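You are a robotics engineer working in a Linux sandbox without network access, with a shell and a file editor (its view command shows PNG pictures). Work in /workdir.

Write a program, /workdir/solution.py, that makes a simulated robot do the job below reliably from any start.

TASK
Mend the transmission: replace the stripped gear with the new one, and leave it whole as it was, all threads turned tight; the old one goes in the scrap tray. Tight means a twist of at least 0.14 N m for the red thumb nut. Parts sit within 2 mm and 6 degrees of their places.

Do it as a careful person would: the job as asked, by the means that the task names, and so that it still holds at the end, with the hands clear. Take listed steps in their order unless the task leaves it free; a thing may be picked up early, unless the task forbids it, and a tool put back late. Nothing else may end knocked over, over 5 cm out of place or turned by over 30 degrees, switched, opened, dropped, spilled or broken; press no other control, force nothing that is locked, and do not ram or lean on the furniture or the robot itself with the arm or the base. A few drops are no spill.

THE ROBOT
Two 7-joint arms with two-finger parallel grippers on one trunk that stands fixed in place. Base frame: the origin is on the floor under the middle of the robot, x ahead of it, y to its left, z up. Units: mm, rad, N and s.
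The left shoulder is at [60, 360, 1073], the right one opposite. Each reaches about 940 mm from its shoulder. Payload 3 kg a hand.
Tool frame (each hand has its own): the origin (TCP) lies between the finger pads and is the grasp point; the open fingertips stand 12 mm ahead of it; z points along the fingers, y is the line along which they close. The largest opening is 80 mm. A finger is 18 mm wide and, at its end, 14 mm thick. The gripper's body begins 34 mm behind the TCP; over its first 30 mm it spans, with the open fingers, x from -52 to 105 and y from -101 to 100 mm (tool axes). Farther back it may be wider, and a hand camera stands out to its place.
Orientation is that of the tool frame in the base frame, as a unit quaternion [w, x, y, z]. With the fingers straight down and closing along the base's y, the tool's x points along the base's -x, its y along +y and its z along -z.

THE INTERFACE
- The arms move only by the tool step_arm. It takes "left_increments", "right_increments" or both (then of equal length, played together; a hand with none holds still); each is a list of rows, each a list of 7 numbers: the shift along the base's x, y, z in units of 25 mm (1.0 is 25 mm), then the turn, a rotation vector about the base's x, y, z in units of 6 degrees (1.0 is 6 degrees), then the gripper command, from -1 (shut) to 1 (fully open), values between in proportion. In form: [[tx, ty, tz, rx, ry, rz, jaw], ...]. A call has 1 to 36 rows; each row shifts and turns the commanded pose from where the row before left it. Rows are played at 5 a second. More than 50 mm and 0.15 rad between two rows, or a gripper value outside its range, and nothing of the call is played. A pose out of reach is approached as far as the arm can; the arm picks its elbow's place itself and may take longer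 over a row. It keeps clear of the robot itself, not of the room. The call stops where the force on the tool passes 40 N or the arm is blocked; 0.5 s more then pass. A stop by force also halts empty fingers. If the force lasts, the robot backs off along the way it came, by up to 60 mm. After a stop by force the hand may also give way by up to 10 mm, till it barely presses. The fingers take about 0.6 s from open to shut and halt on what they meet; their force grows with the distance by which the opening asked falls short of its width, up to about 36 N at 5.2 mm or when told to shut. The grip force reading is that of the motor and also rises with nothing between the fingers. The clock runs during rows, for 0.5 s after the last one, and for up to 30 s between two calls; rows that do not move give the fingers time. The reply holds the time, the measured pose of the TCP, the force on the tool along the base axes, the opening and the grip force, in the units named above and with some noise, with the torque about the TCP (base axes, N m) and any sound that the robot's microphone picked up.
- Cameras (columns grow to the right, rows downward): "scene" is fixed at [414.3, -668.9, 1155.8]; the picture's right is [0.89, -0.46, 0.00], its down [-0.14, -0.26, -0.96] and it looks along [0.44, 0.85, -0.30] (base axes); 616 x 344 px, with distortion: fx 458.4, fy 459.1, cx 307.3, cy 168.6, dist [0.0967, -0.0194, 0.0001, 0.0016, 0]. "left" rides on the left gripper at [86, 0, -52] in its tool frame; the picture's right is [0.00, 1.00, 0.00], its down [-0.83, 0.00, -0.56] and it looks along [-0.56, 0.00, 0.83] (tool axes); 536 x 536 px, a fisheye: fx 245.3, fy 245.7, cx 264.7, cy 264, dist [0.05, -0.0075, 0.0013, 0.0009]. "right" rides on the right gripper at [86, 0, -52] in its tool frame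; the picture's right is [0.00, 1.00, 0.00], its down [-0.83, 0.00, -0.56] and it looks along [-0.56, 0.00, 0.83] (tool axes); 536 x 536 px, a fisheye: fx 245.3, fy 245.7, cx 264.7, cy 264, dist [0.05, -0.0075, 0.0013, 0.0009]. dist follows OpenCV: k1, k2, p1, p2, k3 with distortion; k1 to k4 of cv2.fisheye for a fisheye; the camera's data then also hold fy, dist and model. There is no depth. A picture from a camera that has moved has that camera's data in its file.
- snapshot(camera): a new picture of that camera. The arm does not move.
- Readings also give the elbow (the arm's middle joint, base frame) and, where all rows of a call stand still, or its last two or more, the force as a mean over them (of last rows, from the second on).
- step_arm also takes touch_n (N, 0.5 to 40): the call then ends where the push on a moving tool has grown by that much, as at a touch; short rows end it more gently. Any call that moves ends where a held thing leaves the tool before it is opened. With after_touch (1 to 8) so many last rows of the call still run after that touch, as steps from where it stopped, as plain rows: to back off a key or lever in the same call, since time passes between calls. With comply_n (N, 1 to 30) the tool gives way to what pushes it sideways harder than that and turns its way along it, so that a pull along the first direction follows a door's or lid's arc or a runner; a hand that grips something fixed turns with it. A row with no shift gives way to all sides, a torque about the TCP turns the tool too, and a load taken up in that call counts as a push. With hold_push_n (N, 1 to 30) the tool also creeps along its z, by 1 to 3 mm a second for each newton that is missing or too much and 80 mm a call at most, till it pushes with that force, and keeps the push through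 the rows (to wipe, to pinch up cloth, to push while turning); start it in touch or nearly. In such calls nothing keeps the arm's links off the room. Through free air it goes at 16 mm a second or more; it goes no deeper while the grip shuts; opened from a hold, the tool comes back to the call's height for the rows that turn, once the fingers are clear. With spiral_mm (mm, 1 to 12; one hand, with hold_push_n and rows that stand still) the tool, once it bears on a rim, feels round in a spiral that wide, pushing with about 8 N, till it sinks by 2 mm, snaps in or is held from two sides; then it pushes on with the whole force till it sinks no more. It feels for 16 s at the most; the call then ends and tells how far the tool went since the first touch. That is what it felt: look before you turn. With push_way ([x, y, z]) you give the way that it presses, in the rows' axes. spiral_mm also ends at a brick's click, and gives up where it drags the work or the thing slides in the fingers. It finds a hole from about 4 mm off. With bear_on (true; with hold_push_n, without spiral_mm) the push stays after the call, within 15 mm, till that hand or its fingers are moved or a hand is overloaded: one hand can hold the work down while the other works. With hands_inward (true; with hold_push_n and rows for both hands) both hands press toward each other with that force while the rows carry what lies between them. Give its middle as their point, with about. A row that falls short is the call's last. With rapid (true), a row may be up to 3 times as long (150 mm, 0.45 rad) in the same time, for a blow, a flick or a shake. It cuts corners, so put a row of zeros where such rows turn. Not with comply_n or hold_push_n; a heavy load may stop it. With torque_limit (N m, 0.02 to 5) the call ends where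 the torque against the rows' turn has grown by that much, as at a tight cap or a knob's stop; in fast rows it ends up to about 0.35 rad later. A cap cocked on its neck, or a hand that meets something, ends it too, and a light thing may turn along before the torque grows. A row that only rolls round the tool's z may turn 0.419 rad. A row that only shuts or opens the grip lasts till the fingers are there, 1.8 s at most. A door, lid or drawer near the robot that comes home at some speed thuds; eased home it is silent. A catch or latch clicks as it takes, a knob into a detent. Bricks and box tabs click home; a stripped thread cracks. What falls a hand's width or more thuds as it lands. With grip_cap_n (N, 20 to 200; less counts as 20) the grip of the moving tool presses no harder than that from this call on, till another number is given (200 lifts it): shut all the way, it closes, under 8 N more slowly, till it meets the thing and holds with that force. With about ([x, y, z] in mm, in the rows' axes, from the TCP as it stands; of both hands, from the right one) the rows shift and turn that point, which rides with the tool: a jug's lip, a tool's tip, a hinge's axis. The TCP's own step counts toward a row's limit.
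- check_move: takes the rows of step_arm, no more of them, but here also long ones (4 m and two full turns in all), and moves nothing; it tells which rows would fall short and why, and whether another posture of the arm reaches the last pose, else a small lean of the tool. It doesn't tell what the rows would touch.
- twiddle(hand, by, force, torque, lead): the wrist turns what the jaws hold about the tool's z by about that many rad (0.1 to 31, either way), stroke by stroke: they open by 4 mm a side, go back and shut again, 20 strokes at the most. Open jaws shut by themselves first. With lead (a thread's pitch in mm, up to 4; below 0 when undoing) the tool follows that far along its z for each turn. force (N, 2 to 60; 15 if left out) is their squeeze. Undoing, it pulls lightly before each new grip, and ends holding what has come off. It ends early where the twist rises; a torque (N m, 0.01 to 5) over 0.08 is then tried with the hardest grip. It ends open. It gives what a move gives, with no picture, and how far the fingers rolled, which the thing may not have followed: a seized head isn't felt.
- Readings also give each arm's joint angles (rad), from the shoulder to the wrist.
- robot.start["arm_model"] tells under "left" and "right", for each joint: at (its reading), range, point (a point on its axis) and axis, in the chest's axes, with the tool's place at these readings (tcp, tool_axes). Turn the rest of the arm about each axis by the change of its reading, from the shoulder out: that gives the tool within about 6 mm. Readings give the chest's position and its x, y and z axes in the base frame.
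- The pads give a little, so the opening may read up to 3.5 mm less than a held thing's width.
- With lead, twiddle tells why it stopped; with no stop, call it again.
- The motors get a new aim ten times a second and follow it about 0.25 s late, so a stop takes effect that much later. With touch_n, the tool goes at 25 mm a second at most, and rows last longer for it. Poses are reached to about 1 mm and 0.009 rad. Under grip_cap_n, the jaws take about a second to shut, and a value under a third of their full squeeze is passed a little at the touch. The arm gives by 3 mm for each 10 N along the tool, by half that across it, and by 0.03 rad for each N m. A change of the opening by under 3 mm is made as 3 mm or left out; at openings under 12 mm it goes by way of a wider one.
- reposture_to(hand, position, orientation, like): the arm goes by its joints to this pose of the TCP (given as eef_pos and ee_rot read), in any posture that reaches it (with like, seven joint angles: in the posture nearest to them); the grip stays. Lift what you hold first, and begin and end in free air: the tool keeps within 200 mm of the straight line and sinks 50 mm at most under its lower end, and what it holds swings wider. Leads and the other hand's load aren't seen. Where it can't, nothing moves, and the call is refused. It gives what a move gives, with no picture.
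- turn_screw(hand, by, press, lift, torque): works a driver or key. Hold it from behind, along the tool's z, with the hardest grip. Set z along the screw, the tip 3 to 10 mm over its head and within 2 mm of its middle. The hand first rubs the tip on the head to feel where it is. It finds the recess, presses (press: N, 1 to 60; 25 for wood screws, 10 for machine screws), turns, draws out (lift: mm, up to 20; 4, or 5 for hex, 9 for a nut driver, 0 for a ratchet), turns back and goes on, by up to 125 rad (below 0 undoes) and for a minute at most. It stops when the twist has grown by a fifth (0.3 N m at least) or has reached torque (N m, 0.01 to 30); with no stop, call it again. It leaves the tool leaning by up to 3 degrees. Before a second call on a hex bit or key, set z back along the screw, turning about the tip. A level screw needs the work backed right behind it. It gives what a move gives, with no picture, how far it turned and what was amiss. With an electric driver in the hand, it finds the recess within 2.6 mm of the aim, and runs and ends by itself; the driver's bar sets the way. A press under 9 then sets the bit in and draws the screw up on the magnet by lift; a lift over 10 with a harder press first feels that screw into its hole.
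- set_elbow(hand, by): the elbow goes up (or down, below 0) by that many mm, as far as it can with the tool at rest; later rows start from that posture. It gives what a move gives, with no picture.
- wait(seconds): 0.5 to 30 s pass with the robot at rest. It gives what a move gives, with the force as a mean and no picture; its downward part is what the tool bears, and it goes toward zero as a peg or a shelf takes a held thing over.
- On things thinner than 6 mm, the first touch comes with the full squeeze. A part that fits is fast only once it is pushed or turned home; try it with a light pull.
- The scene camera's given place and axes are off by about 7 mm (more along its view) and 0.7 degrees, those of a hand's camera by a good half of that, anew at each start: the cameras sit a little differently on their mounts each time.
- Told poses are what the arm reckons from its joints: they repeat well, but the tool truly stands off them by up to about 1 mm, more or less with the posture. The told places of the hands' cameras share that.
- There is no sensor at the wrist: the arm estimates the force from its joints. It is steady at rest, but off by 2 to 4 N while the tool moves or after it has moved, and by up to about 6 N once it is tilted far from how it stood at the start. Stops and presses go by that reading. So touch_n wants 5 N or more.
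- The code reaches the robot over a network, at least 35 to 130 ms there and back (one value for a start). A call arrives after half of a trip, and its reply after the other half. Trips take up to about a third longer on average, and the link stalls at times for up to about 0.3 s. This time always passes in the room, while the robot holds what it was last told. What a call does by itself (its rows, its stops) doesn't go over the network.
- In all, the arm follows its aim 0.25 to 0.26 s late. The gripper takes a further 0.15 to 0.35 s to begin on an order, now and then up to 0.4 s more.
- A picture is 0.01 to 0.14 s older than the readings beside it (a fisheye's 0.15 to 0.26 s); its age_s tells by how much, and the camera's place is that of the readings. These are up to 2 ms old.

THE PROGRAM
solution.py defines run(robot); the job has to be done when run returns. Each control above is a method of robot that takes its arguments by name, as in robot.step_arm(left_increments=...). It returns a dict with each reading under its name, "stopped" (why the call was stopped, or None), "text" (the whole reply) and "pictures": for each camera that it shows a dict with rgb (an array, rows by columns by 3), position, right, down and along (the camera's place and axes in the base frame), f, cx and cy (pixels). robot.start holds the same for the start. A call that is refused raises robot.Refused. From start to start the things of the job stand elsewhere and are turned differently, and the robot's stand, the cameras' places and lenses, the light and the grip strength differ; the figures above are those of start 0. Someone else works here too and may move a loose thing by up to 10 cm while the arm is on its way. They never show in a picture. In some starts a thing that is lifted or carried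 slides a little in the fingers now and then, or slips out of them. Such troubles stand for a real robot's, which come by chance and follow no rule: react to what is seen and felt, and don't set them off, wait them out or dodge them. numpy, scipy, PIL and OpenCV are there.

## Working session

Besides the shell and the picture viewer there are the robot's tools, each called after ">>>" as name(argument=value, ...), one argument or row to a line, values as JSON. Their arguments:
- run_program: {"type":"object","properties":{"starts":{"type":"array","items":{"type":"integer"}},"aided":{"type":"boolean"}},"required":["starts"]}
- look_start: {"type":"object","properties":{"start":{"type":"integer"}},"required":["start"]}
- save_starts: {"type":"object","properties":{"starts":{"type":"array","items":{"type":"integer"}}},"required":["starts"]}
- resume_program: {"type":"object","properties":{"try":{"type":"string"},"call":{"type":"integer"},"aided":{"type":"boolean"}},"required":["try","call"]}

Start 0 reads:
time: 0.0
left_eef_pos: [615.7, 288.9, 1063.8]
left_ee_rot: [0.0, 0.0, 1.0, 0.0]
left_ft_force: [0.0, 0.0, 0.0]
left_torque: [0.0, 0.0, 0.0]
left_gripper_width: 80.0
left_grasp_force: 0.0
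left_joint angles: [0.066, 0.044, 0.061, 2.033, -0.003, 1.065, 0.129]
left_elbow: [155.9, 348.9, 1384.9]
right_eef_pos: [488.2, -208.6, 1048.1]
right_ee_rot: [0.0, 0.0, 1.0, 0.0]
right_ft_force: [0.0, 0.0, 0.0]
right_torque: [0.0, 0.0, 0.0]
right_gripper_width: 80.0
right_grasp_force: 0.1
right_joint angles: [0.188, -0.255, 0.147, 2.412, 0.044, 0.983, 0.305]
right_elbow: [57.0, -348.0, 1399.0]
chest position: [-0.0, -0.1, 1073.1]
chest axes: [[1.0, 0.0, 0.0], [0.0, 1.0, 0.0], [0.0, 0.0, 1.0]]
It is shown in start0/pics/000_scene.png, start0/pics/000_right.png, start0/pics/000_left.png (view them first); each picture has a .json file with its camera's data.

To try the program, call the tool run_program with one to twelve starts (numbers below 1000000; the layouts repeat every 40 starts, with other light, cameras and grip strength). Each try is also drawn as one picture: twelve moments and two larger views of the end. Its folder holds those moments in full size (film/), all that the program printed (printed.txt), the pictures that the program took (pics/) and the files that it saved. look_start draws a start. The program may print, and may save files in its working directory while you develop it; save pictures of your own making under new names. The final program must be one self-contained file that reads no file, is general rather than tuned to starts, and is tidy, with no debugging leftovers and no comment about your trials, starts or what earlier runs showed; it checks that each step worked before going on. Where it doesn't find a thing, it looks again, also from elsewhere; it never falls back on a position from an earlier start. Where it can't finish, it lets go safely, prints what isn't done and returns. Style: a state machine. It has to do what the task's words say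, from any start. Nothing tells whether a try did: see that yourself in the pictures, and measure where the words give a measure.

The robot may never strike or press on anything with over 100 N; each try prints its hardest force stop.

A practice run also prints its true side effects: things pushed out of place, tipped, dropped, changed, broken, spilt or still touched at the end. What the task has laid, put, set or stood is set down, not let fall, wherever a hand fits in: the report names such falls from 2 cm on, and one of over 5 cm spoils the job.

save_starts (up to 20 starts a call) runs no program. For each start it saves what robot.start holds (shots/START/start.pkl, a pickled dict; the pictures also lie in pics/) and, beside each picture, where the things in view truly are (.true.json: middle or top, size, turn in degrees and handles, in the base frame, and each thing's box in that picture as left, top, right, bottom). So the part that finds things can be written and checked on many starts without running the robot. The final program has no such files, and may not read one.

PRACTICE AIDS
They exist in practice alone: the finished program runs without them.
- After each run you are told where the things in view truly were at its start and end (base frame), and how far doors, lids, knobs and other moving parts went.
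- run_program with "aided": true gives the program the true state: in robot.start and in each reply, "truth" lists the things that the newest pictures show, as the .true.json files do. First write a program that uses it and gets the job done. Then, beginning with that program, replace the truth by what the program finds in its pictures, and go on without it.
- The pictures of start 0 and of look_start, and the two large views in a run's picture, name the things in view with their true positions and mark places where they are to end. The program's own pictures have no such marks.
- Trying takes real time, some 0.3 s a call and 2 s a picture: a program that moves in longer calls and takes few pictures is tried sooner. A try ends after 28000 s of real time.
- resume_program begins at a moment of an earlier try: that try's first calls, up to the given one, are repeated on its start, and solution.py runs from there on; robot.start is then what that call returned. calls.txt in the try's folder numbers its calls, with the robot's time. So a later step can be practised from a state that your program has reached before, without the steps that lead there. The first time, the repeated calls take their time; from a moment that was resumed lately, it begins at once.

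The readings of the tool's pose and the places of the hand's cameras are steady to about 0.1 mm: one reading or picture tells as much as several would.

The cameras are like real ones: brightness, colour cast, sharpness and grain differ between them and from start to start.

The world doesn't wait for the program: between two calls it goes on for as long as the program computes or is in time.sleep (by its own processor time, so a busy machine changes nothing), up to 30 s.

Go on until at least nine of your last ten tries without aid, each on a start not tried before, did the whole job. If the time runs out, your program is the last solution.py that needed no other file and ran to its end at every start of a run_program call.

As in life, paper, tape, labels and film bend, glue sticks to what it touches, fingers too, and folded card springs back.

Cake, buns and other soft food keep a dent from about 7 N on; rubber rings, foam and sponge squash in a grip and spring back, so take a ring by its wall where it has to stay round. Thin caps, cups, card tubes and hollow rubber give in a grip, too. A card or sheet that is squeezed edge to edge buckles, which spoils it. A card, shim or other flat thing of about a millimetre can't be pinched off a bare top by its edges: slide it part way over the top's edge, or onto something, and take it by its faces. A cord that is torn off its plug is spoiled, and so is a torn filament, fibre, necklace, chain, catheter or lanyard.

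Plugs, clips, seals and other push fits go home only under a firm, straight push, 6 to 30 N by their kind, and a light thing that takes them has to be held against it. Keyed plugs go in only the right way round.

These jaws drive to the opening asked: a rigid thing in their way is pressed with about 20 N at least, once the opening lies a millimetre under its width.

```bash
cd /workdir; ls -laR . | head -50; cat start0/pics/*.json; nproc; free -g; python3 -c "import cv2, numpy, scipy; print(cv2.__version__, numpy.__version__, scipy.__version__)"
```

```text
.:
total 16
drwxr-xr-x  4 agent agent 4096 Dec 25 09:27 .
drwxr-xr-x 22 root  root  4096 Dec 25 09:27 ..
drwxr-xr-x  2 agent agent 4096 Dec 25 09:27 pics
drwxr-xr-x  3 agent agent 4096 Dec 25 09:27 start0

./pics:
total 8
drwxr-xr-x 2 agent agent 4096 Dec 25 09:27 .
drwxr-xr-x 4 agent agent 4096 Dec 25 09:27 ..

./start0:
total 12
drwxr-xr-x 3 agent agent 4096 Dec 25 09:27 .
drwxr-xr-x 4 agent agent 4096 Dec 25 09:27 ..
drwxr-xr-x 2 agent agent 4096 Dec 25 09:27 pics

./start0/pics:
total 1020
drwxr-xr-x 2 agent agent   4096 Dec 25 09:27 .
drwxr-xr-x 3 agent agent   4096 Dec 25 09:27 ..
-rw-r--r-- 1 agent agent    267 Jan  1  1970 000_left.json
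-rw-r--r-- 1 agent agent 365692 Jan  1  1970 000_left.png
-rw-r--r-- 1 agent agent    268 Jan  1  1970 000_right.json
-rw-r--r-- 1 agent agent 320442 Jan  1  1970 000_right.png
-rw-r--r-- 1 agent agent    275 Jan  1  1970 000_scene.json
-rw-r--r-- 1 agent agent 329597 Jan  1  1970 000_scene.png
{"position": [528.5, 289.1, 1116.0], "right": [0.0005, 1.0, 0.0018], "down": [0.8275, -0.0014, 0.5615], "along": [0.5615, 0.0012, -0.8275], "f": 245.3, "cx": 264.7, "cy": 264.0, "fy": 245.7, "dist": [0.05, -0.0075, 0.0013, 0.0009], "model": "fisheye", "age_s": 0.235}{"position": [402.7, -208.9, 1100.3], "right": [0.0002, 1.0, 0.0021], "down": [0.8273, -0.0014, 0.5617], "along": [0.5617, 0.0017, -0.8273], "f": 245.3, "cx": 264.7, "cy": 264.0, "fy": 245.7, "dist": [0.05, -0.0075, 0.0013, 0.0009], "model": "fisheye", "age_s": 0.251}{"position": [414.3, -668.9, 1155.8], "right": [0.8863, -0.4631, 0.0], "down": [-0.1372, -0.2626, -0.9551], "along": [0.4423, 0.8465, -0.2963], "f": 458.4, "cx": 307.3, "cy": 168.6, "fy": 459.1, "dist": [0.0967, -0.0194, 0.0001, 0.0016, 0], "model": "radial", "age_s": 0.093}2
               total        used        free      shared  buff/cache   available
Mem:               3           0           3           0           0           3
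Swap:              0           0           0
4.12.0 2.3.5 1.16.1
```

View /workdir/start0/pics/000_scene.png

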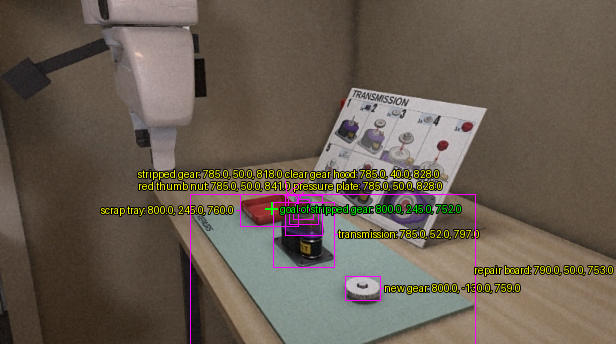

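View /workdir/start0/pics/000_right.png

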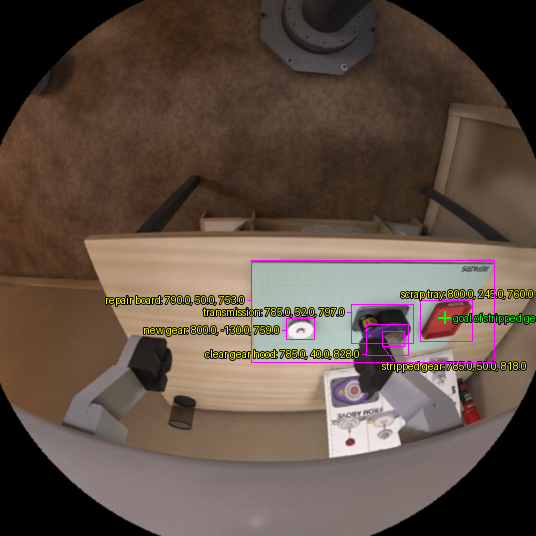

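View /workdir/start0/pics/000_left.png

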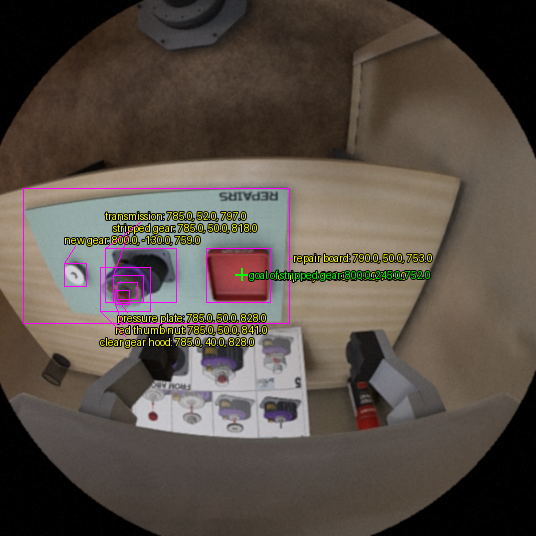

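>>> save_starts(
  starts=[0,1,2,3,4,5,6,7,8,9,10,11,12,13,14,15,16,17,18,19],
)

```text
shots/0: start.pkl, pics/000_scene.true.json, pics/000_right.true.json, pics/000_left.true.json
shots/1: start.pkl, pics/000_scene.true.json, pics/000_right.true.json, pics/000_left.true.json
shots/2: start.pkl, pics/000_scene.true.json, pics/000_right.true.json, pics/000_left.true.json
shots/3: start.pkl, pics/000_scene.true.json, pics/000_right.true.json, pics/000_left.true.json
shots/4: start.pkl, pics/000_scene.true.json, pics/000_right.true.json, pics/000_left.true.json
shots/5: start.pkl, pics/000_scene.true.json, pics/000_right.true.json, pics/000_left.true.json
shots/6: start.pkl, pics/000_scene.true.json, pics/000_right.true.json, pics/000_left.true.json
shots/7: start.pkl, pics/000_scene.true.json, pics/000_right.true.json, pics/000_left.true.json
shots/8: start.pkl, pics/000_scene.true.json, pics/000_right.true.json, pics/000_left.true.json
shots/9: start.pkl, pics/000_scene.true.json, pics/000_right.true.json, pics/000_left.true.json
shots/10: start.pkl, pics/000_scene.true.json, pics/000_right.true.json, pics/000_left.true.json
shots/11: start.pkl, pics/000_scene.true.json, pics/000_right.true.json, pics/000_left.true.json
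shots/12: start.pkl, pics/000_scene.true.json, pics/000_right.true.json, pics/000_left.true.json
shots/13: start.pkl, pics/000_scene.true.json, pics/000_right.true.json, pics/000_left.true.json
shots/14: start.pkl, pics/000_scene.true.json, pics/000_right.true.json, pics/000_left.true.json
shots/15: start.pkl, pics/000_scene.true.json, pics/000_right.true.json, pics/000_left.true.json
shots/16: start.pkl, pics/000_scene.true.json, pics/000_right.true.json, pics/000_left.true.json
shots/17: start.pkl, pics/000_scene.true.json, pics/000_right.true.json, pics/000_left.true.json
shots/18: start.pkl, pics/000_scene.true.json, pics/000_right.true.json, pics/000_left.true.json
shots/19: start.pkl, pics/000_scene.true.json, pics/000_right.true.json, pics/000_left.true.json
```

>>> look_start(
  start=1,
)

```text
time: 0.0
left_eef_pos: [625.4, 234.5, 1087.2]
left_ee_rot: [0.0, 0.0, 1.0, 0.0]
left_ft_force: [0.0, 0.0, 0.0]
left_torque: [0.0, 0.0, 0.0]
left_gripper_width: 80.0
left_grasp_force: 0.0
left_joint angles: [0.133, 0.082, 0.089, 1.925, -0.009, 1.134, 0.225]
left_elbow: [166.0, 338.9, 1381.1]
right_eef_pos: [427.2, -297.2, 1108.1]
right_ee_rot: [-0.001, 0.0, 1.0, 0.0]
right_ft_force: [0.0, 0.0, 0.0]
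right_torque: [0.0, 0.0, 0.0]
right_gripper_width: 80.0
right_grasp_force: 0.1
right_joint angles: [0.077, -0.574, 0.082, 2.529, 0.047, 1.189, 0.126]
right_elbow: [-43.0, -360.8, 1383.0]
chest position: [-0.1, 0.0, 1072.9]
chest axes: [[1.0, 0.0, 0.0], [0.0, 1.0, 0.0], [0.0, 0.0, 1.0]]
pictures: runs/002_start1/pics/000_scene.png, runs/002_start1/pics/000_right.png, runs/002_start1/pics/000_left.png
```

>>> save_starts(
  starts=[20,21,22,23,24,25,26,27,28,29,30,31,32,33,34,35,36,37,38,39],
)

```text
shots/20: start.pkl, pics/000_scene.true.json, pics/000_right.true.json, pics/000_left.true.json
shots/21: start.pkl, pics/000_scene.true.json, pics/000_right.true.json, pics/000_left.true.json
shots/22: start.pkl, pics/000_scene.true.json, pics/000_right.true.json, pics/000_left.true.json
shots/23: start.pkl, pics/000_scene.true.json, pics/000_right.true.json, pics/000_left.true.json
shots/24: start.pkl, pics/000_scene.true.json, pics/000_right.true.json, pics/000_left.true.json
shots/25: start.pkl, pics/000_scene.true.json, pics/000_right.true.json, pics/000_left.true.json
shots/26: start.pkl, pics/000_scene.true.json, pics/000_right.true.json, pics/000_left.true.json
shots/27: start.pkl, pics/000_scene.true.json, pics/000_right.true.json, pics/000_left.true.json
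shots/28: start.pkl, pics/000_scene.true.json, pics/000_right.true.json, pics/000_left.true.json
shots/29: start.pkl, pics/000_scene.true.json, pics/000_right.true.json, pics/000_left.true.json
shots/30: start.pkl, pics/000_scene.true.json, pics/000_right.true.json, pics/000_left.true.json
shots/31: start.pkl, pics/000_scene.true.json, pics/000_right.true.json, pics/000_left.true.json
shots/32: start.pkl, pics/000_scene.true.json, pics/000_right.true.json, pics/000_left.true.json
shots/33: start.pkl, pics/000_scene.true.json, pics/000_right.true.json, pics/000_left.true.json
shots/34: start.pkl, pics/000_scene.true.json, pics/000_right.true.json, pics/000_left.true.json
shots/35: start.pkl, pics/000_scene.true.json, pics/000_right.true.json, pics/000_left.true.json
shots/36: start.pkl, pics/000_scene.true.json, pics/000_right.true.json, pics/000_left.true.json
shots/37: start.pkl, pics/000_scene.true.json, pics/000_right.true.json, pics/000_left.true.json
shots/38: start.pkl, pics/000_scene.true.json, pics/000_right.true.json, pics/000_left.true.json
shots/39: start.pkl, pics/000_scene.true.json, pics/000_right.true.json, pics/000_left.true.json
```

```bash
cd /workdir; ls -R shots/0 runs; cat shots/0/pics/000_left.true.json; echo; cat shots/1/pics/000_left.true.json; python3 -c "
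import pickle
d=pickle.load(open('shots/0/start.pkl','rb'))
for k,v in d.items():
    if k=='pictures':
        for c,p in v.items():
            print(c,{a:(b if a!='rgb' else b.shape) for a,b in p.items()})
    else: print(k,':',v)
"
```

```text
runs:
002_start1

runs/002_start1:
pics

runs/002_start1/pics:
000_left.json
000_left.png
000_right.json
000_right.png
000_scene.json
000_scene.png

shots/0:
pics
start.pkl

shots/0/pics:
000_left.json
000_left.png
000_left.true.json
000_right.json
000_right.png
000_right.true.json
000_scene.json
000_scene.png
000_scene.true.json
{"time_s": 0.0, "things": [{"name": "new gear", "centre": [800.0, -130.0, 759.0], "size": [54.0, 54.0, 8.0], "yaw": -90.0, "tilt": 0, "foot_top_z": [755.0, 763.0], "box": [64, 263, 86, 286]}, {"name": "pressure plate", "centre": [785.0, 50.0, 828.0], "size": [38.0, 38.0, 12.0], "yaw": -90.0, "tilt": 0, "foot_top_z": [822.0, 834.0], "box": [117, 282, 137, 299]}, {"name": "red thumb nut", "centre": [785.0, 50.0, 841.0], "size": [22.0, 22.0, 14.0], "yaw": -90.0, "tilt": 0, "foot_top_z": [834.0, 848.0], "box": [115, 290, 129, 304]}, {"name": "clear gear hood", "centre": [785.0, 40.0, 828.0], "size": [87.0, 67.0, 52.0], "yaw": -90.0, "tilt": 0, "foot_top_z": [802.0, 855.0], "box": [100, 267, 150, 311]}, {"name": "stripped gear", "centre": [785.0, 50.0, 818.0], "size": [54.0, 54.0, 8.0], "yaw": -90.0, "tilt": 0, "foot_top_z": [814.0, 822.0], "box": [113, 275, 143, 302]}, {"name": "spur scrap", "top": [800.0, 245.0, 752.0], "size": [104.0, 104.0], "yaw": -90.0}, {"name": "scrap tray", "centre": [800.0, 245.0, 760.0], "size": [110.0, 110.0, 24.0], "yaw": -90.0, "tilt": 0, "foot_top_z": [748.0, 772.0], "box": [206, 248, 270, 302]}, {"name": "transmission", "centre": [785.0, 52.0, 797.0], "size": [128.0, 76.0,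 98.0], "yaw": -90.0, "tilt": 0, "foot_top_z": [748.0, 846.0], "box": [105, 248, 176, 302]}, {"name": "repair board", "centre": [790.0, 50.0, 753.0], "size": [560.0, 300.0, 27.0], "yaw": -90.0, "tilt": 0, "foot_top_z": [740.0, 767.0], "box": [23, 188, 289, 323]}]}
{"time_s": 0.0, "things": [{"name": "new gear", "centre": [800.0, -280.0, 759.0], "size": [54.0, 54.0, 8.0], "yaw": -90.0, "tilt": 0, "foot_top_z": [755.0, 763.0], "box": [43, 255, 63, 277]}, {"name": "pressure plate", "centre": [785.0, -100.0, 828.0], "size": [38.0, 38.0, 12.0], "yaw": -90.0, "tilt": 0, "foot_top_z": [822.0, 834.0], "box": [82, 271, 99, 289]}, {"name": "red thumb nut", "centre": [785.0, -100.0, 841.0], "size": [22.0, 22.0, 14.0], "yaw": -90.0, "tilt": 0, "foot_top_z": [834.0, 848.0], "box": [79, 279, 92, 293]}, {"name": "clear gear hood", "centre": [785.0, -110.0, 828.0], "size": [87.0, 67.0, 52.0], "yaw": -90.0, "tilt": 0, "foot_top_z": [802.0, 855.0], "box": [68, 259, 111, 299]}, {"name": "stripped gear", "centre": [785.0, -100.0, 818.0], "size": [54.0, 54.0, 8.0], "yaw": -90.0, "tilt": 0, "foot_top_z": [814.0, 822.0], "box": [79, 266, 105, 291]}, {"name": "spur scrap", "top": [800.0, 95.0, 752.0], "size": [104.0, 104.0], "yaw": -90.0}, {"name": "scrap tray", "centre": [800.0, 95.0, 760.0], "size": [110.0, 110.0, 24.0], "yaw": -90.0, "tilt": 0, "foot_top_z": [748.0, 772.0], "box": [160, 241, 224, 295]}]}stopped : None
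text : time: 0.0
left_eef_pos: [615.7, 288.9, 1063.8]
left_ee_rot: [0.0, 0.0, 1.0, 0.0]
left_ft_force: [0.0, 0.0, 0.0]
left_torque: [0.0, 0.0, 0.0]
left_gripper_width: 80.0
left_grasp_force: 0.0
left_joint angles: [0.066, 0.044, 0.061, 2.033, -0.003, 1.065, 0.129]
left_elbow: [155.9, 348.9, 1384.9]
right_eef_pos: [488.2, -208.6, 1048.1]
right_ee_rot: [0.0, 0.0, 1.0, 0.0]
right_ft_force: [0.0, 0.0, 0.0]
right_torque: [0.0, 0.0, 0.0]
right_gripper_width: 80.0
right_grasp_force: 0.1
right_joint angles: [0.188, -0.255, 0.147, 2.412, 0.044, 0.983, 0.305]
right_elbow: [57.0, -348.0, 1399.0]
chest position: [-0.0, -0.1, 1073.1]
chest axes: [[1.0, 0.0, 0.0], [0.0, 1.0, 0.0], [0.0, 0.0, 1.0]]
time : 0.0
left_eef_pos : [615.7, 288.9, 1063.8]
left_ee_rot : [0.0, 0.0, 1.0, 0.0]
left_ft_force : [0.0, 0.0, 0.0]
left_torque : [0.0, 0.0, 0.0]
left_gripper_width : 80.0
left_grasp_force : 0.0
left_joint angles : [0.066, 0.044, 0.061, 2.033, -0.003, 1.065, 0.129]
left_elbow : [155.9, 348.9, 1384.9]
right_eef_pos : [488.2, -208.6, 1048.1]
right_ee_rot : [0.0, 0.0, 1.0, 0.0]
right_ft_force : [0.0, 0.0, 0.0]
right_torque : [0.0, 0.0, 0.0]
right_gripper_width : 80.0
right_grasp_force : 0.1
right_joint angles : [0.188, -0.255, 0.147, 2.412, 0.044, 0.983, 0.305]
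right_elbow : [57.0, -348.0, 1399.0]
chest position : [-0.0, -0.1, 1073.1]
chest axes : [[1.0, 0.0, 0.0], [0.0, 1.0, 0.0], [0.0, 0.0, 1.0]]
scene {'position': array([ 414.3, -668.9, 1155.8]), 'right': array([ 0.8863, -0.4631,  0.    ]), 'down': array([-0.1372, -0.2626, -0.9551]), 'along': array([ 0.4423,  0.8465, -0.2963]), 'f': 458.4, 'cx': 307.3, 'cy': 168.6, 'fy': 459.1, 'dist': array([ 0.0967, -0.0194,  0.0001,  0.0016,  0.    ]), 'model': 'radial', 'age_s': 0.093, 'rgb': (344, 616, 3)}
right {'position': array([ 402.7, -208.9, 1100.3]), 'right': array([2.0e-04, 1.0e+00, 2.1e-03]), 'down': array([ 0.8273, -0.0014,  0.5617]), 'along': array([ 0.5617,  0.0017, -0.8273]), 'f': 245.3, 'cx': 264.7, 'cy': 264.0, 'fy': 245.7, 'dist': array([ 0.05  , -0.0075,  0.0013,  0.0009]), 'model': 'fisheye', 'age_s': 0.251, 'rgb': (536, 536, 3)}
left {'position': array([ 528.5,  289.1, 1116. ]), 'right': array([5.0e-04, 1.0e+00, 1.8e-03]), 'down': array([ 0.8275, -0.0014,  0.5615]), 'along': array([ 0.5615,  0.0012, -0.8275]), 'f': 245.3, 'cx': 264.7, 'cy': 264.0, 'fy': 245.7, 'dist': array([ 0.05  , -0.0075,  0.0013,  0.0009]), 'model': 'fisheye', 'age_s': 0.235, 'rgb': (536, 536, 3)}
arm_model : {'left': {'at': [0.06702, 0.04398, 0.06109, 2.03331, -0.00314, 1.0643, 0.12968], 'range': [[-2.86234, 2.86234], [-1.72788, 1.72788], [-2.86234, 2.86234], [0.10472, 3.03687], [-2.86234, 2.86234], [-0.57596, 3.12414], [-3.64774, 2.07694]], 'point': [[60.0, 360.0, 0.0], [60.0, 360.0, 0.0], [73.9, 359.1, 315.7], [155.6, 348.5, 312.1], [528.3, 300.2, 197.9], [528.3, 300.2, 197.9], [615.6, 288.8, 90.9]], 'axis': [[0.0, 0.0, -1.0], [0.0669, 0.9978, 0.0], [-0.0439, 0.0029, -0.999], [0.1277, 0.9918, -0.0027], [-0.8671, 0.113, 0.4851], [0.1292, 0.9916, 0.0], [0.0, 0.0, 1.0]], 'slides': [False, False,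 False, False, False, False, False], 'tcp': [615.6, 288.8, -9.1], 'tool_axes': [[-1.0, -0.0001, 0.0], [-0.0001, 1.0, 0.0], [0.0, 0.0, -1.0]]}, 'right': {'at': [0.1885, -0.25517, 0.14591, 2.41152, 0.04416, 0.98279, 0.30508], 'range': [[-2.86234, 2.86234], [-1.72788, 1.72788], [-2.86234, 2.86234], [0.10472, 3.03687], [-2.86234, 2.86234], [-0.57596, 3.12414], [-3.64774, 2.07694]], 'point': [[60.0, -360.0, 0.0], [60.0, -360.0, 0.0], [-18.3, -374.9, 305.8], [57.0, -348.4, 326.4], [404.3, -235.1, 182.0], [404.3, -235.1, 182.0], [488.2, -208.7, 75.0]], 'axis': [[0.0, 0.0, 1.0], [-0.1874, 0.9823, 0.0], [-0.2479, -0.0473, 0.9676], [-0.3236, 0.9455, -0.0367], [0.7937, 0.2501, -0.5545], [-0.3005, 0.9538, 0.0001], [0.0001, 0.0001, -1.0]], 'slides': [False, False, False, False, False, False, False], 'tcp': [488.2, -208.6, -25.0], 'tool_axes': [[-1.0, -0.0002, -0.0001], [-0.0002, 1.0, 0.0001], [0.0001, 0.0001, -1.0]]}}
```

View /workdir/runs/002_start1/pics/000_scene.png

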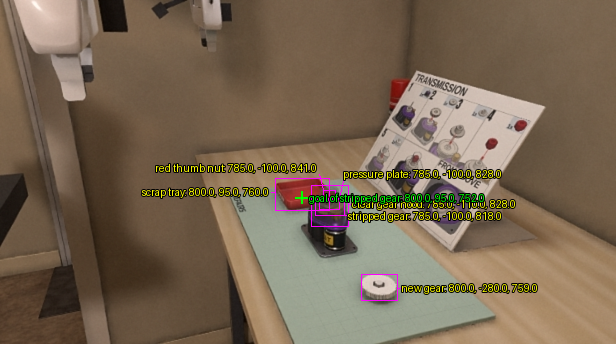

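```bash
cd /workdir; cat > tab.py <<'E'
import json,glob,pickle,numpy as np
for s in range(40):
    T={}
    for f in glob.glob(f'shots/{s}/pics/*.true.json'):
        for t in json.load(open(f))['things']: T[t['name']]=t
    d=pickle.load(open(f'shots/{s}/start.pkl','rb'))
    print(s, 'L',d['left_eef_pos'],'R',d['right_eef_pos'],'chest',d['chest position'],'scene',d['pictures']['scene']['position'], d['pictures']['scene']['rgb'].shape, d['pictures']['left']['rgb'].shape, d['pictures']['left']['model'],d['pictures']['left']['f'])
    for n in sorted(T):
        t=T[n]
        if n in('spur scrap',):continue
        print('     ',n,t.get('centre'),t['size'],t['yaw'],t.get('foot_top_z'))
E
python3 tab.py | head -150; ls pics | head; ls pics | wc -l
```

```text
0 L [615.7, 288.9, 1063.8] R [488.2, -208.6, 1048.1] chest [-0.0, -0.1, 1073.1] scene [ 414.3 -668.9 1155.8] (344, 616, 3) (536, 536, 3) fisheye 245.3
      clear gear hood [785.0, 40.0, 828.0] [87.0, 67.0, 52.0] -90.0 [802.0, 855.0]
      new gear [800.0, -130.0, 759.0] [54.0, 54.0, 8.0] -90.0 [755.0, 763.0]
      pressure plate [785.0, 50.0, 828.0] [38.0, 38.0, 12.0] -90.0 [822.0, 834.0]
      red thumb nut [785.0, 50.0, 841.0] [22.0, 22.0, 14.0] -90.0 [834.0, 848.0]
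      repair board [790.0, 50.0, 753.0] [560.0, 300.0, 27.0] -90.0 [740.0, 767.0]
      scrap tray [800.0, 245.0, 760.0] [110.0, 110.0, 24.0] -90.0 [748.0, 772.0]
      stripped gear [785.0, 50.0, 818.0] [54.0, 54.0, 8.0] -90.0 [814.0, 822.0]
      transmission [785.0, 52.0, 797.0] [128.0, 76.0, 98.0] -90.0 [748.0, 846.0]
1 L [625.4, 234.5, 1087.2] R [427.2, -297.2, 1108.1] chest [-0.1, 0.0, 1072.9] scene [ 490.6 -827.9 1198.1] (344, 616, 3) (536, 536, 3) fisheye 245.3
      clear gear hood [785.0, -110.0, 828.0] [87.0, 67.0, 52.0] -90.0 [802.0, 855.0]
      new gear [800.0, -280.0, 759.0] [54.0, 54.0, 8.0] -90.0 [755.0, 763.0]
      pressure plate [785.0, -100.0, 828.0] [38.0, 38.0, 12.0] -90.0 [822.0, 834.0]
      red thumb nut [785.0, -100.0, 841.0] [22.0, 22.0, 14.0] -90.0 [834.0, 848.0]
      scrap tray [800.0, 95.0, 760.0] [110.0, 110.0, 24.0] -90.0 [748.0, 772.0]
      stripped gear [785.0, -100.0, 818.0] [54.0, 54.0, 8.0] -90.0 [814.0, 822.0]
2 L [515.9, 214.2, 1058.3] R [459.4, -258.5, 1050.3] chest [-0.0, -0.2, 1072.9] scene [  236.2 -1020.3  1289.7] (344, 616, 3) (536, 536, 3) fisheye 245.3
      clear gear hood [735.0, -60.0, 828.0] [87.0, 67.0, 52.0] -90.0 [802.0, 855.0]
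      new gear [750.0, -230.0, 759.0] [54.0, 54.0, 8.0] -90.0 [755.0, 763.0]
      pressure plate [735.0, -50.0, 828.0] [38.0, 38.0, 12.0] -90.0 [822.0, 834.0]
      red thumb nut [735.0, -50.0, 841.0] [22.0, 22.0, 14.0] -90.0 [834.0, 848.0]
      scrap tray [750.0, 145.0, 760.0] [110.0, 110.0, 24.0] -90.0 [748.0, 772.0]
      stripped gear [735.0, -50.0, 818.0] [54.0, 54.0, 8.0] -90.0 [814.0, 822.0]
      transmission [735.0, -48.0, 797.0] [128.0, 76.0, 98.0] -90.0 [748.0, 846.0]
3 L [561.2, 267.3, 1092.2] R [656.7, -217.6, 1068.5] chest [0.0, 0.1, 1073.0] scene [ 183.1 -517.5 1076. ] (344, 616, 3) (536, 536, 3) fisheye 245.3
      clear gear hood [785.0, 40.0, 828.0] [87.0, 67.0, 52.0] -90.0 [802.0, 855.0]
      new gear [800.0, -130.0, 759.0] [54.0, 54.0, 8.0] -90.0 [755.0, 763.0]
      pressure plate [785.0, 50.0, 828.0] [38.0, 38.0, 12.0] -90.0 [822.0, 834.0]
      red thumb nut [785.0, 50.0, 841.0] [22.0, 22.0, 14.0] -90.0 [834.0, 848.0]
      repair board [790.0, 50.0, 753.0] [560.0, 300.0, 27.0] -90.0 [740.0, 767.0]
      scrap tray [800.0, 245.0, 760.0] [110.0, 110.0, 24.0] -90.0 [748.0, 772.0]
      stripped gear [785.0, 50.0, 818.0] [54.0, 54.0, 8.0] -90.0 [814.0, 822.0]
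      transmission [785.0, 52.0, 797.0] [128.0, 76.0, 98.0] -90.0 [748.0, 846.0]
4 L [499.7, 179.6, 1058.0] R [578.7, -285.8, 1013.6] chest [-0.0, 0.0, 1073.0] scene [  296.5 -1106.2  1146.9] (344, 616, 3) (536, 536, 3) fisheye 245.3
      clear gear hood [785.0, -60.0, 828.0] [87.0, 67.0, 52.0] -90.0 [802.0, 855.0]
      new gear [800.0, -230.0, 759.0] [54.0, 54.0, 8.0] -90.0 [755.0, 763.0]
      pressure plate [785.0, -50.0, 828.0] [38.0, 38.0, 12.0] -90.0 [822.0, 834.0]
      red thumb nut [785.0, -50.0, 841.0] [22.0, 22.0, 14.0] -90.0 [834.0, 848.0]
      repair board [790.0, -50.0, 753.0] [560.0, 300.0, 27.0] -90.0 [740.0, 767.0]
      scrap tray [800.0, 145.0, 760.0] [110.0, 110.0, 24.0] -90.0 [748.0, 772.0]
      stripped gear [785.0, -50.0, 818.0] [54.0, 54.0, 8.0] -90.0 [814.0, 822.0]
      transmission [785.0, -48.0, 797.0] [128.0, 76.0, 98.0] -90.0 [748.0, 846.0]
5 L [573.4, 181.8, 1027.5] R [629.7, -277.4, 1071.1] chest [0.1, 0.0, 1072.9] scene [  419.3 -1060.3  1303.1] (344, 616, 3) (536, 536, 3) fisheye 245.3
      clear gear hood [785.0, -60.0, 828.0] [87.0, 67.0, 52.0] -90.0 [802.0, 855.0]
      new gear [800.0, -230.0, 759.0] [54.0, 54.0, 8.0] -90.0 [755.0, 763.0]
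      pressure plate [785.0, -50.0, 828.0] [38.0, 38.0, 12.0] -90.0 [822.0, 834.0]
      red thumb nut [785.0, -50.0, 841.0] [22.0, 22.0, 14.0] -90.0 [834.0, 848.0]
      repair board [790.0, -50.0, 753.0] [560.0, 300.0, 27.0] -90.0 [740.0, 767.0]
      scrap tray [800.0, 145.0, 760.0] [110.0, 110.0, 24.0] -90.0 [748.0, 772.0]
      stripped gear [785.0, -50.0, 818.0] [54.0, 54.0, 8.0] -90.0 [814.0, 822.0]
      transmission [785.0, -48.0, 797.0] [128.0, 76.0, 98.0] -90.0 [748.0, 846.0]
6 L [523.9, 139.3, 1106.1] R [495.5, -209.1, 1022.8] chest [0.1, -0.0, 1073.2] scene [ 481.5 -758.2 1177.3] (344, 616, 3) (536, 536, 3) fisheye 245.3
      clear gear hood [785.0, -60.0, 828.0] [87.0, 67.0, 52.0] -90.0 [802.0, 855.0]
      new gear [800.0, -230.0, 759.0] [54.0, 54.0, 8.0] -90.0 [755.0, 763.0]
      pressure plate [785.0, -50.0, 828.0] [38.0, 38.0, 12.0] -90.0 [822.0, 834.0]
      red thumb nut [785.0, -50.0, 841.0] [22.0, 22.0, 14.0] -90.0 [834.0, 848.0]
      repair board [790.0, -50.0, 753.0] [560.0, 300.0, 27.0] -90.0 [740.0, 767.0]
      scrap tray [800.0, 145.0, 760.0] [110.0, 110.0, 24.0] -90.0 [748.0, 772.0]
      stripped gear [785.0, -50.0, 818.0] [54.0, 54.0, 8.0] -90.0 [814.0, 822.0]
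      transmission [785.0, -48.0, 797.0] [128.0, 76.0, 98.0] -90.0 [748.0, 846.0]
7 L [659.6, 187.8, 1075.1] R [495.5, -320.8, 1047.8] chest [0.1, -0.1, 1073.0] scene [ 425.  -798.8 1179.1] (344, 616, 3) (536, 536, 3) fisheye 245.3
      clear gear hood [735.0, -160.0, 828.0] [87.0, 67.0, 52.0] -90.0 [802.0, 855.0]
      new gear [750.0, -330.0, 759.0] [54.0, 54.0, 8.0] -90.0 [755.0, 763.0]
      pressure plate [735.0, -150.0, 828.0] [38.0, 38.0, 12.0] -90.0 [822.0, 834.0]
      red thumb nut [735.0, -150.0, 841.0] [22.0, 22.0, 14.0] -90.0 [834.0, 848.0]
      repair board [740.0, -150.0, 753.0] [560.0, 300.0, 27.0] -90.0 [740.0, 767.0]
      scrap tray [750.0, 45.0, 760.0] [110.0, 110.0, 24.0] -90.0 [748.0, 772.0]
      stripped gear [735.0, -150.0, 818.0] [54.0, 54.0, 8.0] -90.0 [814.0, 822.0]
      transmission [735.0, -148.0, 797.0] [128.0, 76.0, 98.0] -90.0 [748.0, 846.0]
8 L [558.3, 265.0, 1072.9] R [500.9, -257.2, 1052.1] chest [0.0, 0.0, 1073.1] scene [ 496.5 -712.6 1252.9] (344, 616, 3) (536, 536, 3) fisheye 245.3
      clear gear hood [735.0, -10.0, 828.0] [87.0, 67.0, 52.0] -90.0 [802.0, 855.0]
      new gear [750.0, -180.0, 759.0] [54.0, 54.0, 8.0] -90.0 [755.0, 763.0]
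      pressure plate [735.0, 0.0, 828.0] [38.0, 38.0, 12.0] -90.0 [822.0, 834.0]
      red thumb nut [735.0, 0.0, 841.0] [22.0, 22.0, 14.0] -90.0 [834.0, 848.0]
      scrap tray [750.0, 195.0, 760.0] [110.0, 110.0, 24.0] -90.0 [748.0, 772.0]
      stripped gear [735.0, 0.0, 818.0] [54.0, 54.0, 8.0] -90.0 [814.0, 822.0]
      transmission [735.0, 2.0, 797.0] [128.0, 76.0, 98.0] -90.0 [748.0, 846.0]
9 L [508.9, 225.3, 1098.3] R [462.7, -227.3, 1078.0] chest [-0.0, -0.0, 1073.1] scene [ 120.8  491.9 1122.7] (344, 616, 3) (536, 536, 3) fisheye 245.3
      clear gear hood [735.0, -60.0, 828.0] [87.0, 67.0, 52.0] -90.0 [802.0, 855.0]
      new gear [750.0, -230.0, 759.0] [54.0, 54.0, 8.0] -90.0 [755.0, 763.0]
      pressure plate [735.0, -50.0, 828.0] [38.0, 38.0, 12.0] -90.0 [822.0, 834.0]
      red thumb nut [735.0, -50.0, 841.0] [22.0, 22.0, 14.0] -90.0 [834.0, 848.0]
      scrap tray [750.0, 145.0, 760.0] [110.0, 110.0, 24.0] -90.0 [748.0, 772.0]
      stripped gear [735.0, -50.0, 818.0] [54.0, 54.0, 8.0] -90.0 [814.0, 822.0]
      transmission [735.0, -48.0, 797.0] [128.0, 76.0, 98.0] -90.0 [748.0, 846.0]
10 L [625.1, 157.9, 1056.8] R [526.1, -327.9, 1098.9] chest [0.1, 0.2, 1073.0] scene [ 332.6 -771.4 1075.5] (344, 616, 3) (536, 536, 3) fisheye 245.3
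      clear gear hood [735.0, -110.0, 828.0] [87.0, 67.0, 52.0] -90.0 [802.0, 855.0]
      new gear [750.0, -280.0, 759.0] [54.0, 54.0, 8.0] -90.0 [755.0, 763.0]
      pressure plate [735.0, -100.0, 828.0] [38.0, 38.0, 12.0] -90.0 [822.0, 834.0]
      red thumb nut [735.0, -100.0, 841.0] [22.0, 22.0, 14.0] -90.0 [834.0, 848.0]
      repair board [740.0, -100.0, 753.0] [560.0, 300.0, 27.0] -90.0 [740.0, 767.0]
      scrap tray [750.0, 95.0, 760.0] [110.0, 110.0, 24.0] -90.0 [748.0, 772.0]
      stripped gear [735.0, -100.0, 818.0] [54.0, 54.0, 8.0] -90.0 [814.0, 822.0]
      transmission [735.0, -98.0, 797.0] [128.0, 76.0, 98.0] -90.0 [748.0, 846.0]
11 L [542.5, 97.8, 1044.6] R [553.1, -402.6, 1046.0] chest [-0.1, 0.1, 1073.0] scene [  207.6 -1124.7  1152.2] (344, 616, 3) (536, 536, 3) fisheye 245.3
      clear gear hood [735.0, -110.0, 828.0] [87.0, 67.0, 52.0] -90.0 [802.0, 855.0]
      new gear [750.0, -280.0, 759.0] [54.0, 54.0, 8.0] -90.0 [755.0, 763.0]
      pressure plate [735.0, -100.0, 828.0] [38.0, 38.0, 12.0] -90.0 [822.0, 834.0]
      red thumb nut [735.0, -100.0, 841.0] [22.0, 22.0, 14.0] -90.0 [834.0, 848.0]
      repair board [740.0, -100.0, 753.0] [560.0, 300.0, 27.0] -90.0 [740.0, 767.0]
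      scrap tray [750.0, 95.0, 760.0] [110.0, 110.0, 24.0] -90.0 [748.0, 772.0]
      stripped gear [735.0, -100.0, 818.0] [54.0, 54.0, 8.0] -90.0 [814.0, 822.0]
      transmission [735.0, -98.0, 797.0] [128.0, 76.0, 98.0] -90.0 [748.0, 846.0]
12 L [576.7, 116.8, 1063.2] R [558.9, -362.6, 1091.7] chest [0.1, 0.0, 1073.0] scene [ 244.  -693.6 1125.9] (344, 616, 3) (536, 536, 3) fisheye 245.3
      clear gear hood [735.0, -110.0, 828.0] [87.0, 67.0, 52.0] -90.0 [802.0, 855.0]
      new gear [750.0, -280.0, 759.0] [54.0, 54.0, 8.0] -90.0 [755.0, 763.0]
      pressure plate [735.0, -100.0, 828.0] [38.0, 38.0, 12.0] -90.0 [822.0, 834.0]
      red thumb nut [735.0, -100.0, 841.0] [22.0, 22.0, 14.0] -90.0 [834.0, 848.0]
      repair board [740.0, -100.0, 753.0] [560.0, 300.0, 27.0] -90.0 [740.0, 767.0]
      scrap tray [750.0, 95.0, 760.0] [110.0, 110.0, 24.0] -90.0 [748.0, 772.0]
      stripped gear [735.0, -100.0, 818.0] [54.0, 54.0, 8.0] -90.0 [814.0, 822.0]
      transmission [735.0, -98.0, 797.0] [128.0, 76.0, 98.0] -90.0 [748.0, 846.0]
13 L [601.1, 127.1, 1073.4] R [582.4, -332.2, 1108.4] chest [0.1, -0.1, 1073.1] scene [ 680.1 -949.4 1063.3] (344, 616, 3) (536, 536, 3) fisheye 245.3
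      clear gear hood [785.0, -160.0, 828.0] [87.0, 67.0, 52.0] -90.0 [802.0, 855.0]
      new gear [800.0, -330.0, 759.0] [54.0, 54.0, 8.0] -90.0 [755.0, 763.0]
      pressure plate [785.0, -150.0, 828.0] [38.0, 38.0, 12.0] -90.0 [822.0, 834.0]
      red thumb nut [785.0, -150.0, 841.0] [22.0, 22.0, 14.0] -90.0 [834.0, 848.0]
      scrap tray [800.0, 45.0, 760.0] [110.0, 110.0, 24.0] -90.0 [748.0, 772.0]
      stripped gear [785.0, -150.0, 818.0] [54.0, 54.0, 8.0] -90.0 [814.0, 822.0]
      transmission [785.0, -148.0, 797.0] [128.0, 76.0, 98.0] -90.0 [748.0, 846.0]
14 L [406.4, 57.0, 1071.2] R [534.3, -408.1, 1085.4] chest [0.0, 0.1, 1073.0] scene [ 484.5 -958.4 1072.1] (344, 616, 3) (536, 536, 3) fisheye 245.3
      clear gear hood [785.0, -160.0, 828.0] [87.0, 67.0, 52.0] -90.0 [802.0, 855.0]
      new gear [800.0, -330.0, 759.0] [54.0, 54.0, 8.0] -90.0 [755.0, 763.0]
      pressure plate [785.0, -150.0, 828.0] [38.0, 38.0, 12.0] -90.0 [822.0, 834.0]
      red thumb nut [785.0, -150.0, 841.0] [22.0, 22.0, 14.0] -90.0 [834.0, 848.0]
      stripped gear [785.0, -150.0, 818.0] [54.0, 54.0, 8.0] -90.0 [814.0, 822.0]
15 L [524.2, 208.5, 1066.4] R [608.5, -317.9, 1010.4] chest [-0.2, -0.1, 1072.9] scene [ 288.4 -673.5 1096.2] (344, 616, 3) (536, 536, 3) fisheye 245.3
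      clear gear hood [735.0, -10.0, 828.0] [87.0, 67.0, 52.0] -90.0 [802.0, 855.0]
      new gear [750.0, -180.0, 759.0] [54.0, 54.0, 8.0] -90.0 [755.0, 763.0]
      pressure plate [735.0, 0.0, 828.0] [38.0, 38.0, 12.0] -90.0 [822.0, 834.0]
      red thumb nut [735.0, 0.0, 841.0] [22.0, 22.0, 14.0] -90.0 [834.0, 848.0]
      repair board [740.0, 0.0, 753.0] [560.0, 300.0, 27.0] -90.0 [740.0, 767.0]
      scrap tray [750.0, 195.0, 760.0] [110.0, 110.0, 24.0] -90.0 [748.0, 772.0]
      stripped gear [735.0, 0.0, 818.0] [54.0, 54.0, 8.0] -90.0 [814.0, 822.0]
      transmission [735.0, 2.0, 797.0] [128.0, 76.0, 98.0] -90.0 [748.0, 846.0]
16 L [634.7, 159.5, 1087.1] R [637.9, -252.1, 1104.0] chest [-0.1, 0.0, 1073.0] scene [ 456.6 -758.1 1128.4] (344, 616, 3) (536, 536, 3) fisheye 245.3
      clear gear hood [735.0, -60.0, 828.0] [87.0, 67.0, 52.0] -90.0 [802.0, 855.0]
      new gear [750.0, -230.0, 759.0] [54.0, 54.0, 8.0] -90.0 [755.0, 763.0]
      pressure plate [735.0, -50.0, 828.0] [38.0, 38.0, 12.0] -90.0 [822.0, 834.0]
      red thumb nut [735.0, -50.0, 841.0] [22.0, 22.0, 14.0] -90.0 [834.0, 848.0]
      repair board [740.0, -50.0, 753.0] [560.0, 300.0, 27.0] -90.0 [740.0, 767.0]
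      scrap tray [750.0, 145.0, 760.0] [110.0, 110.0, 24.0] -90.0 [748.0, 772.0]
      stripped gear [735.0, -50.0, 818.0] [54.0, 54.0, 8.0] -90.0 [814.0, 822.0]
      transmission [735.0, -48.0, 797.0] [128.0, 76.0, 98.0] -90.0 [748.0, 846.0]
17 L [515.5, 221.1, 1045.1] R [534.0, -240.8, 1086.6] chest [0.1, 0.0, 1073.1] scene [ 725.5 -811.9 1243.1] (344, 616, 3) (536, 536, 3) fisheye 245.3
      clear gear hood [785.0, -60.0, 828.0] [87.0, 67.0, 52.0] -90.0 [802.0, 855.0]
      new gear [800.0, -230.0, 759.0] [54.0, 54.0, 8.0] -90.0 [755.0, 763.0]
      pressure plate [785.0, -50.0, 828.0] [38.0, 38.0, 12.0] -90.0 [822.0, 834.0]
      red thumb nut [785.0, -50.0, 841.0] [22.0, 22.0, 14.0] -90.0 [834.0, 848.0]
      scrap tray [800.0, 145.0, 760.0] [110.0, 110.0, 24.0] -90.0 [748.0, 772.0]
0Traceback (most recent call last):
  File "/workdir/tab.py", line 11, in <module>
    print('     ',n,t.get('centre'),t['size'],t['yaw'],t.get('foot_top_z'))
    ~~~~~^^^^^^^^^^^^^^^^^^^^^^^^^^^^^^^^^^^^^^^^^^^^^^^^^^^^^^^^^^^^^^^^^^
BrokenPipeError: [Errno 32] Broken pipe
```

```bash
cd /workdir; cat > tab.py <<'E'
import json,glob,pickle,numpy as np
for s in range(40):
    T={}
    for f in glob.glob(f'shots/{s}/pics/*.true.json'):
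        for t in json.load(open(f))['things']: T[t['name']]=t
    d=pickle.load(open(f'shots/{s}/start.pkl','rb'))
    n=np.array(T['red thumb nut']['centre'])
    def r(k):
        return (np.array(T[k]['centre'])-n).astype(int).tolist()+[T[k]['yaw']] if k in T else None
    print(s, n.astype(int).tolist(),r('new gear'),r('scrap tray'),r('clear gear hood'),np.round(d['pictures']['scene']['position']).astype(int), d['pictures']['left']['f'],d['pictures']['right']['f'], len(T))
E
python3 tab.py; ls shots/3/pics pics; python3 - <<'E'
import pickle,cv2,numpy as np
ims=[]
for s in range(40):
    d=pickle.load(open(f'/workdir/shots/{s}/start.pkl','rb'))
    ims.append(cv2.resize(d['pictures']['scene']['rgb'],(385,215),interpolation=cv2.INTER_AREA))
m=np.vstack([np.hstack(ims[i*5:i*5+5]) for i in range(8)])
cv2.imwrite('/workdir/m_scene.png',m[:,:,::-1])
E
```

```text
0 [785, 50, 841] [15, -180, -82, -90.0] [15, 195, -81, -90.0] [0, -10, -13, -90.0] [ 414 -669 1156] 245.3 245.3 9
1 [785, -100, 841] [15, -180, -82, -90.0] [15, 195, -81, -90.0] [0, -10, -13, -90.0] [ 491 -828 1198] 245.3 245.3 7
2 [735, -50, 841] [15, -180, -82, -90.0] [15, 195, -81, -90.0] [0, -10, -13, -90.0] [  236 -1020  1290] 245.3 245.3 8
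3 [785, 50, 841] [15, -180, -82, -90.0] [15, 195, -81, -90.0] [0, -10, -13, -90.0] [ 183 -518 1076] 245.3 245.3 9
4 [785, -50, 841] [15, -180, -82, -90.0] [15, 195, -81, -90.0] [0, -10, -13, -90.0] [  296 -1106  1147] 245.3 245.3 9
5 [785, -50, 841] [15, -180, -82, -90.0] [15, 195, -81, -90.0] [0, -10, -13, -90.0] [  419 -1060  1303] 245.3 245.3 9
6 [785, -50, 841] [15, -180, -82, -90.0] [15, 195, -81, -90.0] [0, -10, -13, -90.0] [ 482 -758 1177] 245.3 245.3 9
7 [735, -150, 841] [15, -180, -82, -90.0] [15, 195, -81, -90.0] [0, -10, -13, -90.0] [ 425 -799 1179] 245.3 245.3 9
8 [735, 0, 841] [15, -180, -82, -90.0] [15, 195, -81, -90.0] [0, -10, -13, -90.0] [ 496 -713 1253] 245.3 245.3 8
9 [735, -50, 841] [15, -180, -82, -90.0] [15, 195, -81, -90.0] [0, -10, -13, -90.0] [ 121  492 1123] 245.3 245.3 8
10 [735, -100, 841] [15, -180, -82, -90.0] [15, 195, -81, -90.0] [0, -10, -13, -90.0] [ 333 -771 1076] 245.3 245.3 9
11 [735, -100, 841] [15, -180, -82, -90.0] [15, 195, -81, -90.0] [0, -10, -13, -90.0] [  208 -1125  1152] 245.3 245.3 9
12 [735, -100, 841] [15, -180, -82, -90.0] [15, 195, -81, -90.0] [0, -10, -13, -90.0] [ 244 -694 1126] 245.3 245.3 9
13 [785, -150, 841] [15, -180, -82, -90.0] [15, 195, -81, -90.0] [0, -10, -13, -90.0] [ 680 -949 1063] 245.3 245.3 8
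14 [785, -150, 841] [15, -180, -82, -90.0] None [0, -10, -13, -90.0] [ 484 -958 1072] 245.3 245.3 6
15 [735, 0, 841] [15, -180, -82, -90.0] [15, 195, -81, -90.0] [0, -10, -13, -90.0] [ 288 -674 1096] 245.3 245.3 9
16 [735, -50, 841] [15, -180, -82, -90.0] [15, 195, -81, -90.0] [0, -10, -13, -90.0] [ 457 -758 1128] 245.3 245.3 9
17 [785, -50, 841] [15, -180, -82, -90.0] [15, 195, -81, -90.0] [0, -10, -13, -90.0] [ 726 -812 1243] 245.3 245.3 8
18 [735, -50, 841] [15, -180, -82, -90.0] [15, 195, -81, -90.0] [0, -10, -13, -90.0] [-102 -816 1192] 245.3 245.3 8
19 [735, -50, 841] [15, -180, -82, -90.0] [15, 195, -81, -90.0] [0, -10, -13, -90.0] [ 351 -700 1215] 245.3 245.3 8
20 [735, -50, 841] [15, -180, -82, -90.0] [15, 195, -81, -90.0] [0, -10, -13, -90.0] [  154 -1024  1255] 245.3 245.3 7
21 [735, -50, 841] [15, -180, -82, -90.0] [15, 195, -81, -90.0] [0, -10, -13, -90.0] [  83 -960 1263] 245.3 245.3 9
22 [735, -50, 841] [15, -180, -82, -90.0] [15, 195, -81, -90.0] [0, -10, -13, -90.0] [ 207 -984 1219] 245.3 245.3 9
23 [735, 0, 841] [15, -180, -82, -90.0] [15, 195, -81, -90.0] [0, -10, -13, -90.0] [ 349 -690 1140] 245.3 245.3 9
24 [735, -50, 841] [15, -180, -82, -90.0] [15, 195, -81, -90.0] [0, -10, -13, -90.0] [ 324 -742 1135] 245.3 245.3 8
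25 [785, -100, 841] [15, -180, -82, -90.0] [15, 195, -81, -90.0] [0, -10, -13, -90.0] [ 448 -811 1148] 245.3 245.3 8
26 [785, -100, 841] [15, -180, -82, -90.0] [15, 195, -81, -90.0] [0, -10, -13, -90.0] [ 633 -848 1171] 245.3 245.3 7
27 [785, -100, 841] [15, -180, -82, -90.0] None [0, -10, -13, -90.0] [ 239 -695 1235] 245.3 245.3 6
28 [735, -50, 841] [15, -180, -82, -90.0] [15, 195, -81, -90.0] [0, -10, -13, -90.0] [ 329 -676 1081] 245.3 245.3 9
29 [735, -50, 841] [15, -180, -82, -90.0] [15, 195, -81, -90.0] [0, -10, -13, -90.0] [ 394 -714 1220] 245.3 245.3 9
30 [735, -100, 841] [15, -180, -82, -90.0] [15, 195, -81, -90.0] [0, -10, -13, -90.0] [ 218 -640 1108] 245.3 245.3 8
31 [735, 50, 841] [15, -180, -82, -90.0] [15, 195, -81, -90.0] [0, -10, -13, -90.0] [ 297 -568 1082] 245.3 245.3 9
32 [735, -50, 841] [15, -180, -82, -90.0] [15, 195, -81, -90.0] [0, -10, -13, -90.0] [ 266 -601 1226] 245.3 245.3 9
33 [735, -100, 841] [15, -180, -82, -90.0] [15, 195, -81, -90.0] [0, -10, -13, -90.0] [ 214 -666 1106] 245.3 245.3 9
34 [735, -50, 841] [15, -180, -82, -90.0] [15, 195, -81, -90.0] [0, -10, -13, -90.0] [ 602 -816 1128] 245.3 245.3 9
35 [735, -50, 841] [15, -180, -82, -90.0] [15, 195, -81, -90.0] [0, -10, -13, -90.0] [ 416 -764 1133] 245.3 245.3 9
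36 [735, 0, 841] [15, -180, -82, -90.0] [15, 195, -81, -90.0] [0, -10, -13, -90.0] [ 186 -959 1253] 245.3 245.3 9
37 [735, 0, 841] [15, -180, -82, -90.0] [15, 195, -81, -90.0] [0, -10, -13, -90.0] [ 507 -738 1244] 245.3 245.3 9
38 [735, -100, 841] [15, -180, -82, -90.0] [15, 195, -81, -90.0] [0, -10, -13, -90.0] [ 170 -598 1080] 245.3 245.3 9
39 [735, -50, 841] [15, -180, -82, -90.0] [15, 195, -81, -90.0] [0, -10, -13, -90.0] [ 162 -440 1223] 245.3 245.3 9
pics:

shots/3/pics:
000_left.json
000_left.png
000_left.true.json
000_right.json
000_right.png
000_right.true.json
000_scene.json
000_scene.png
000_scene.true.json
```

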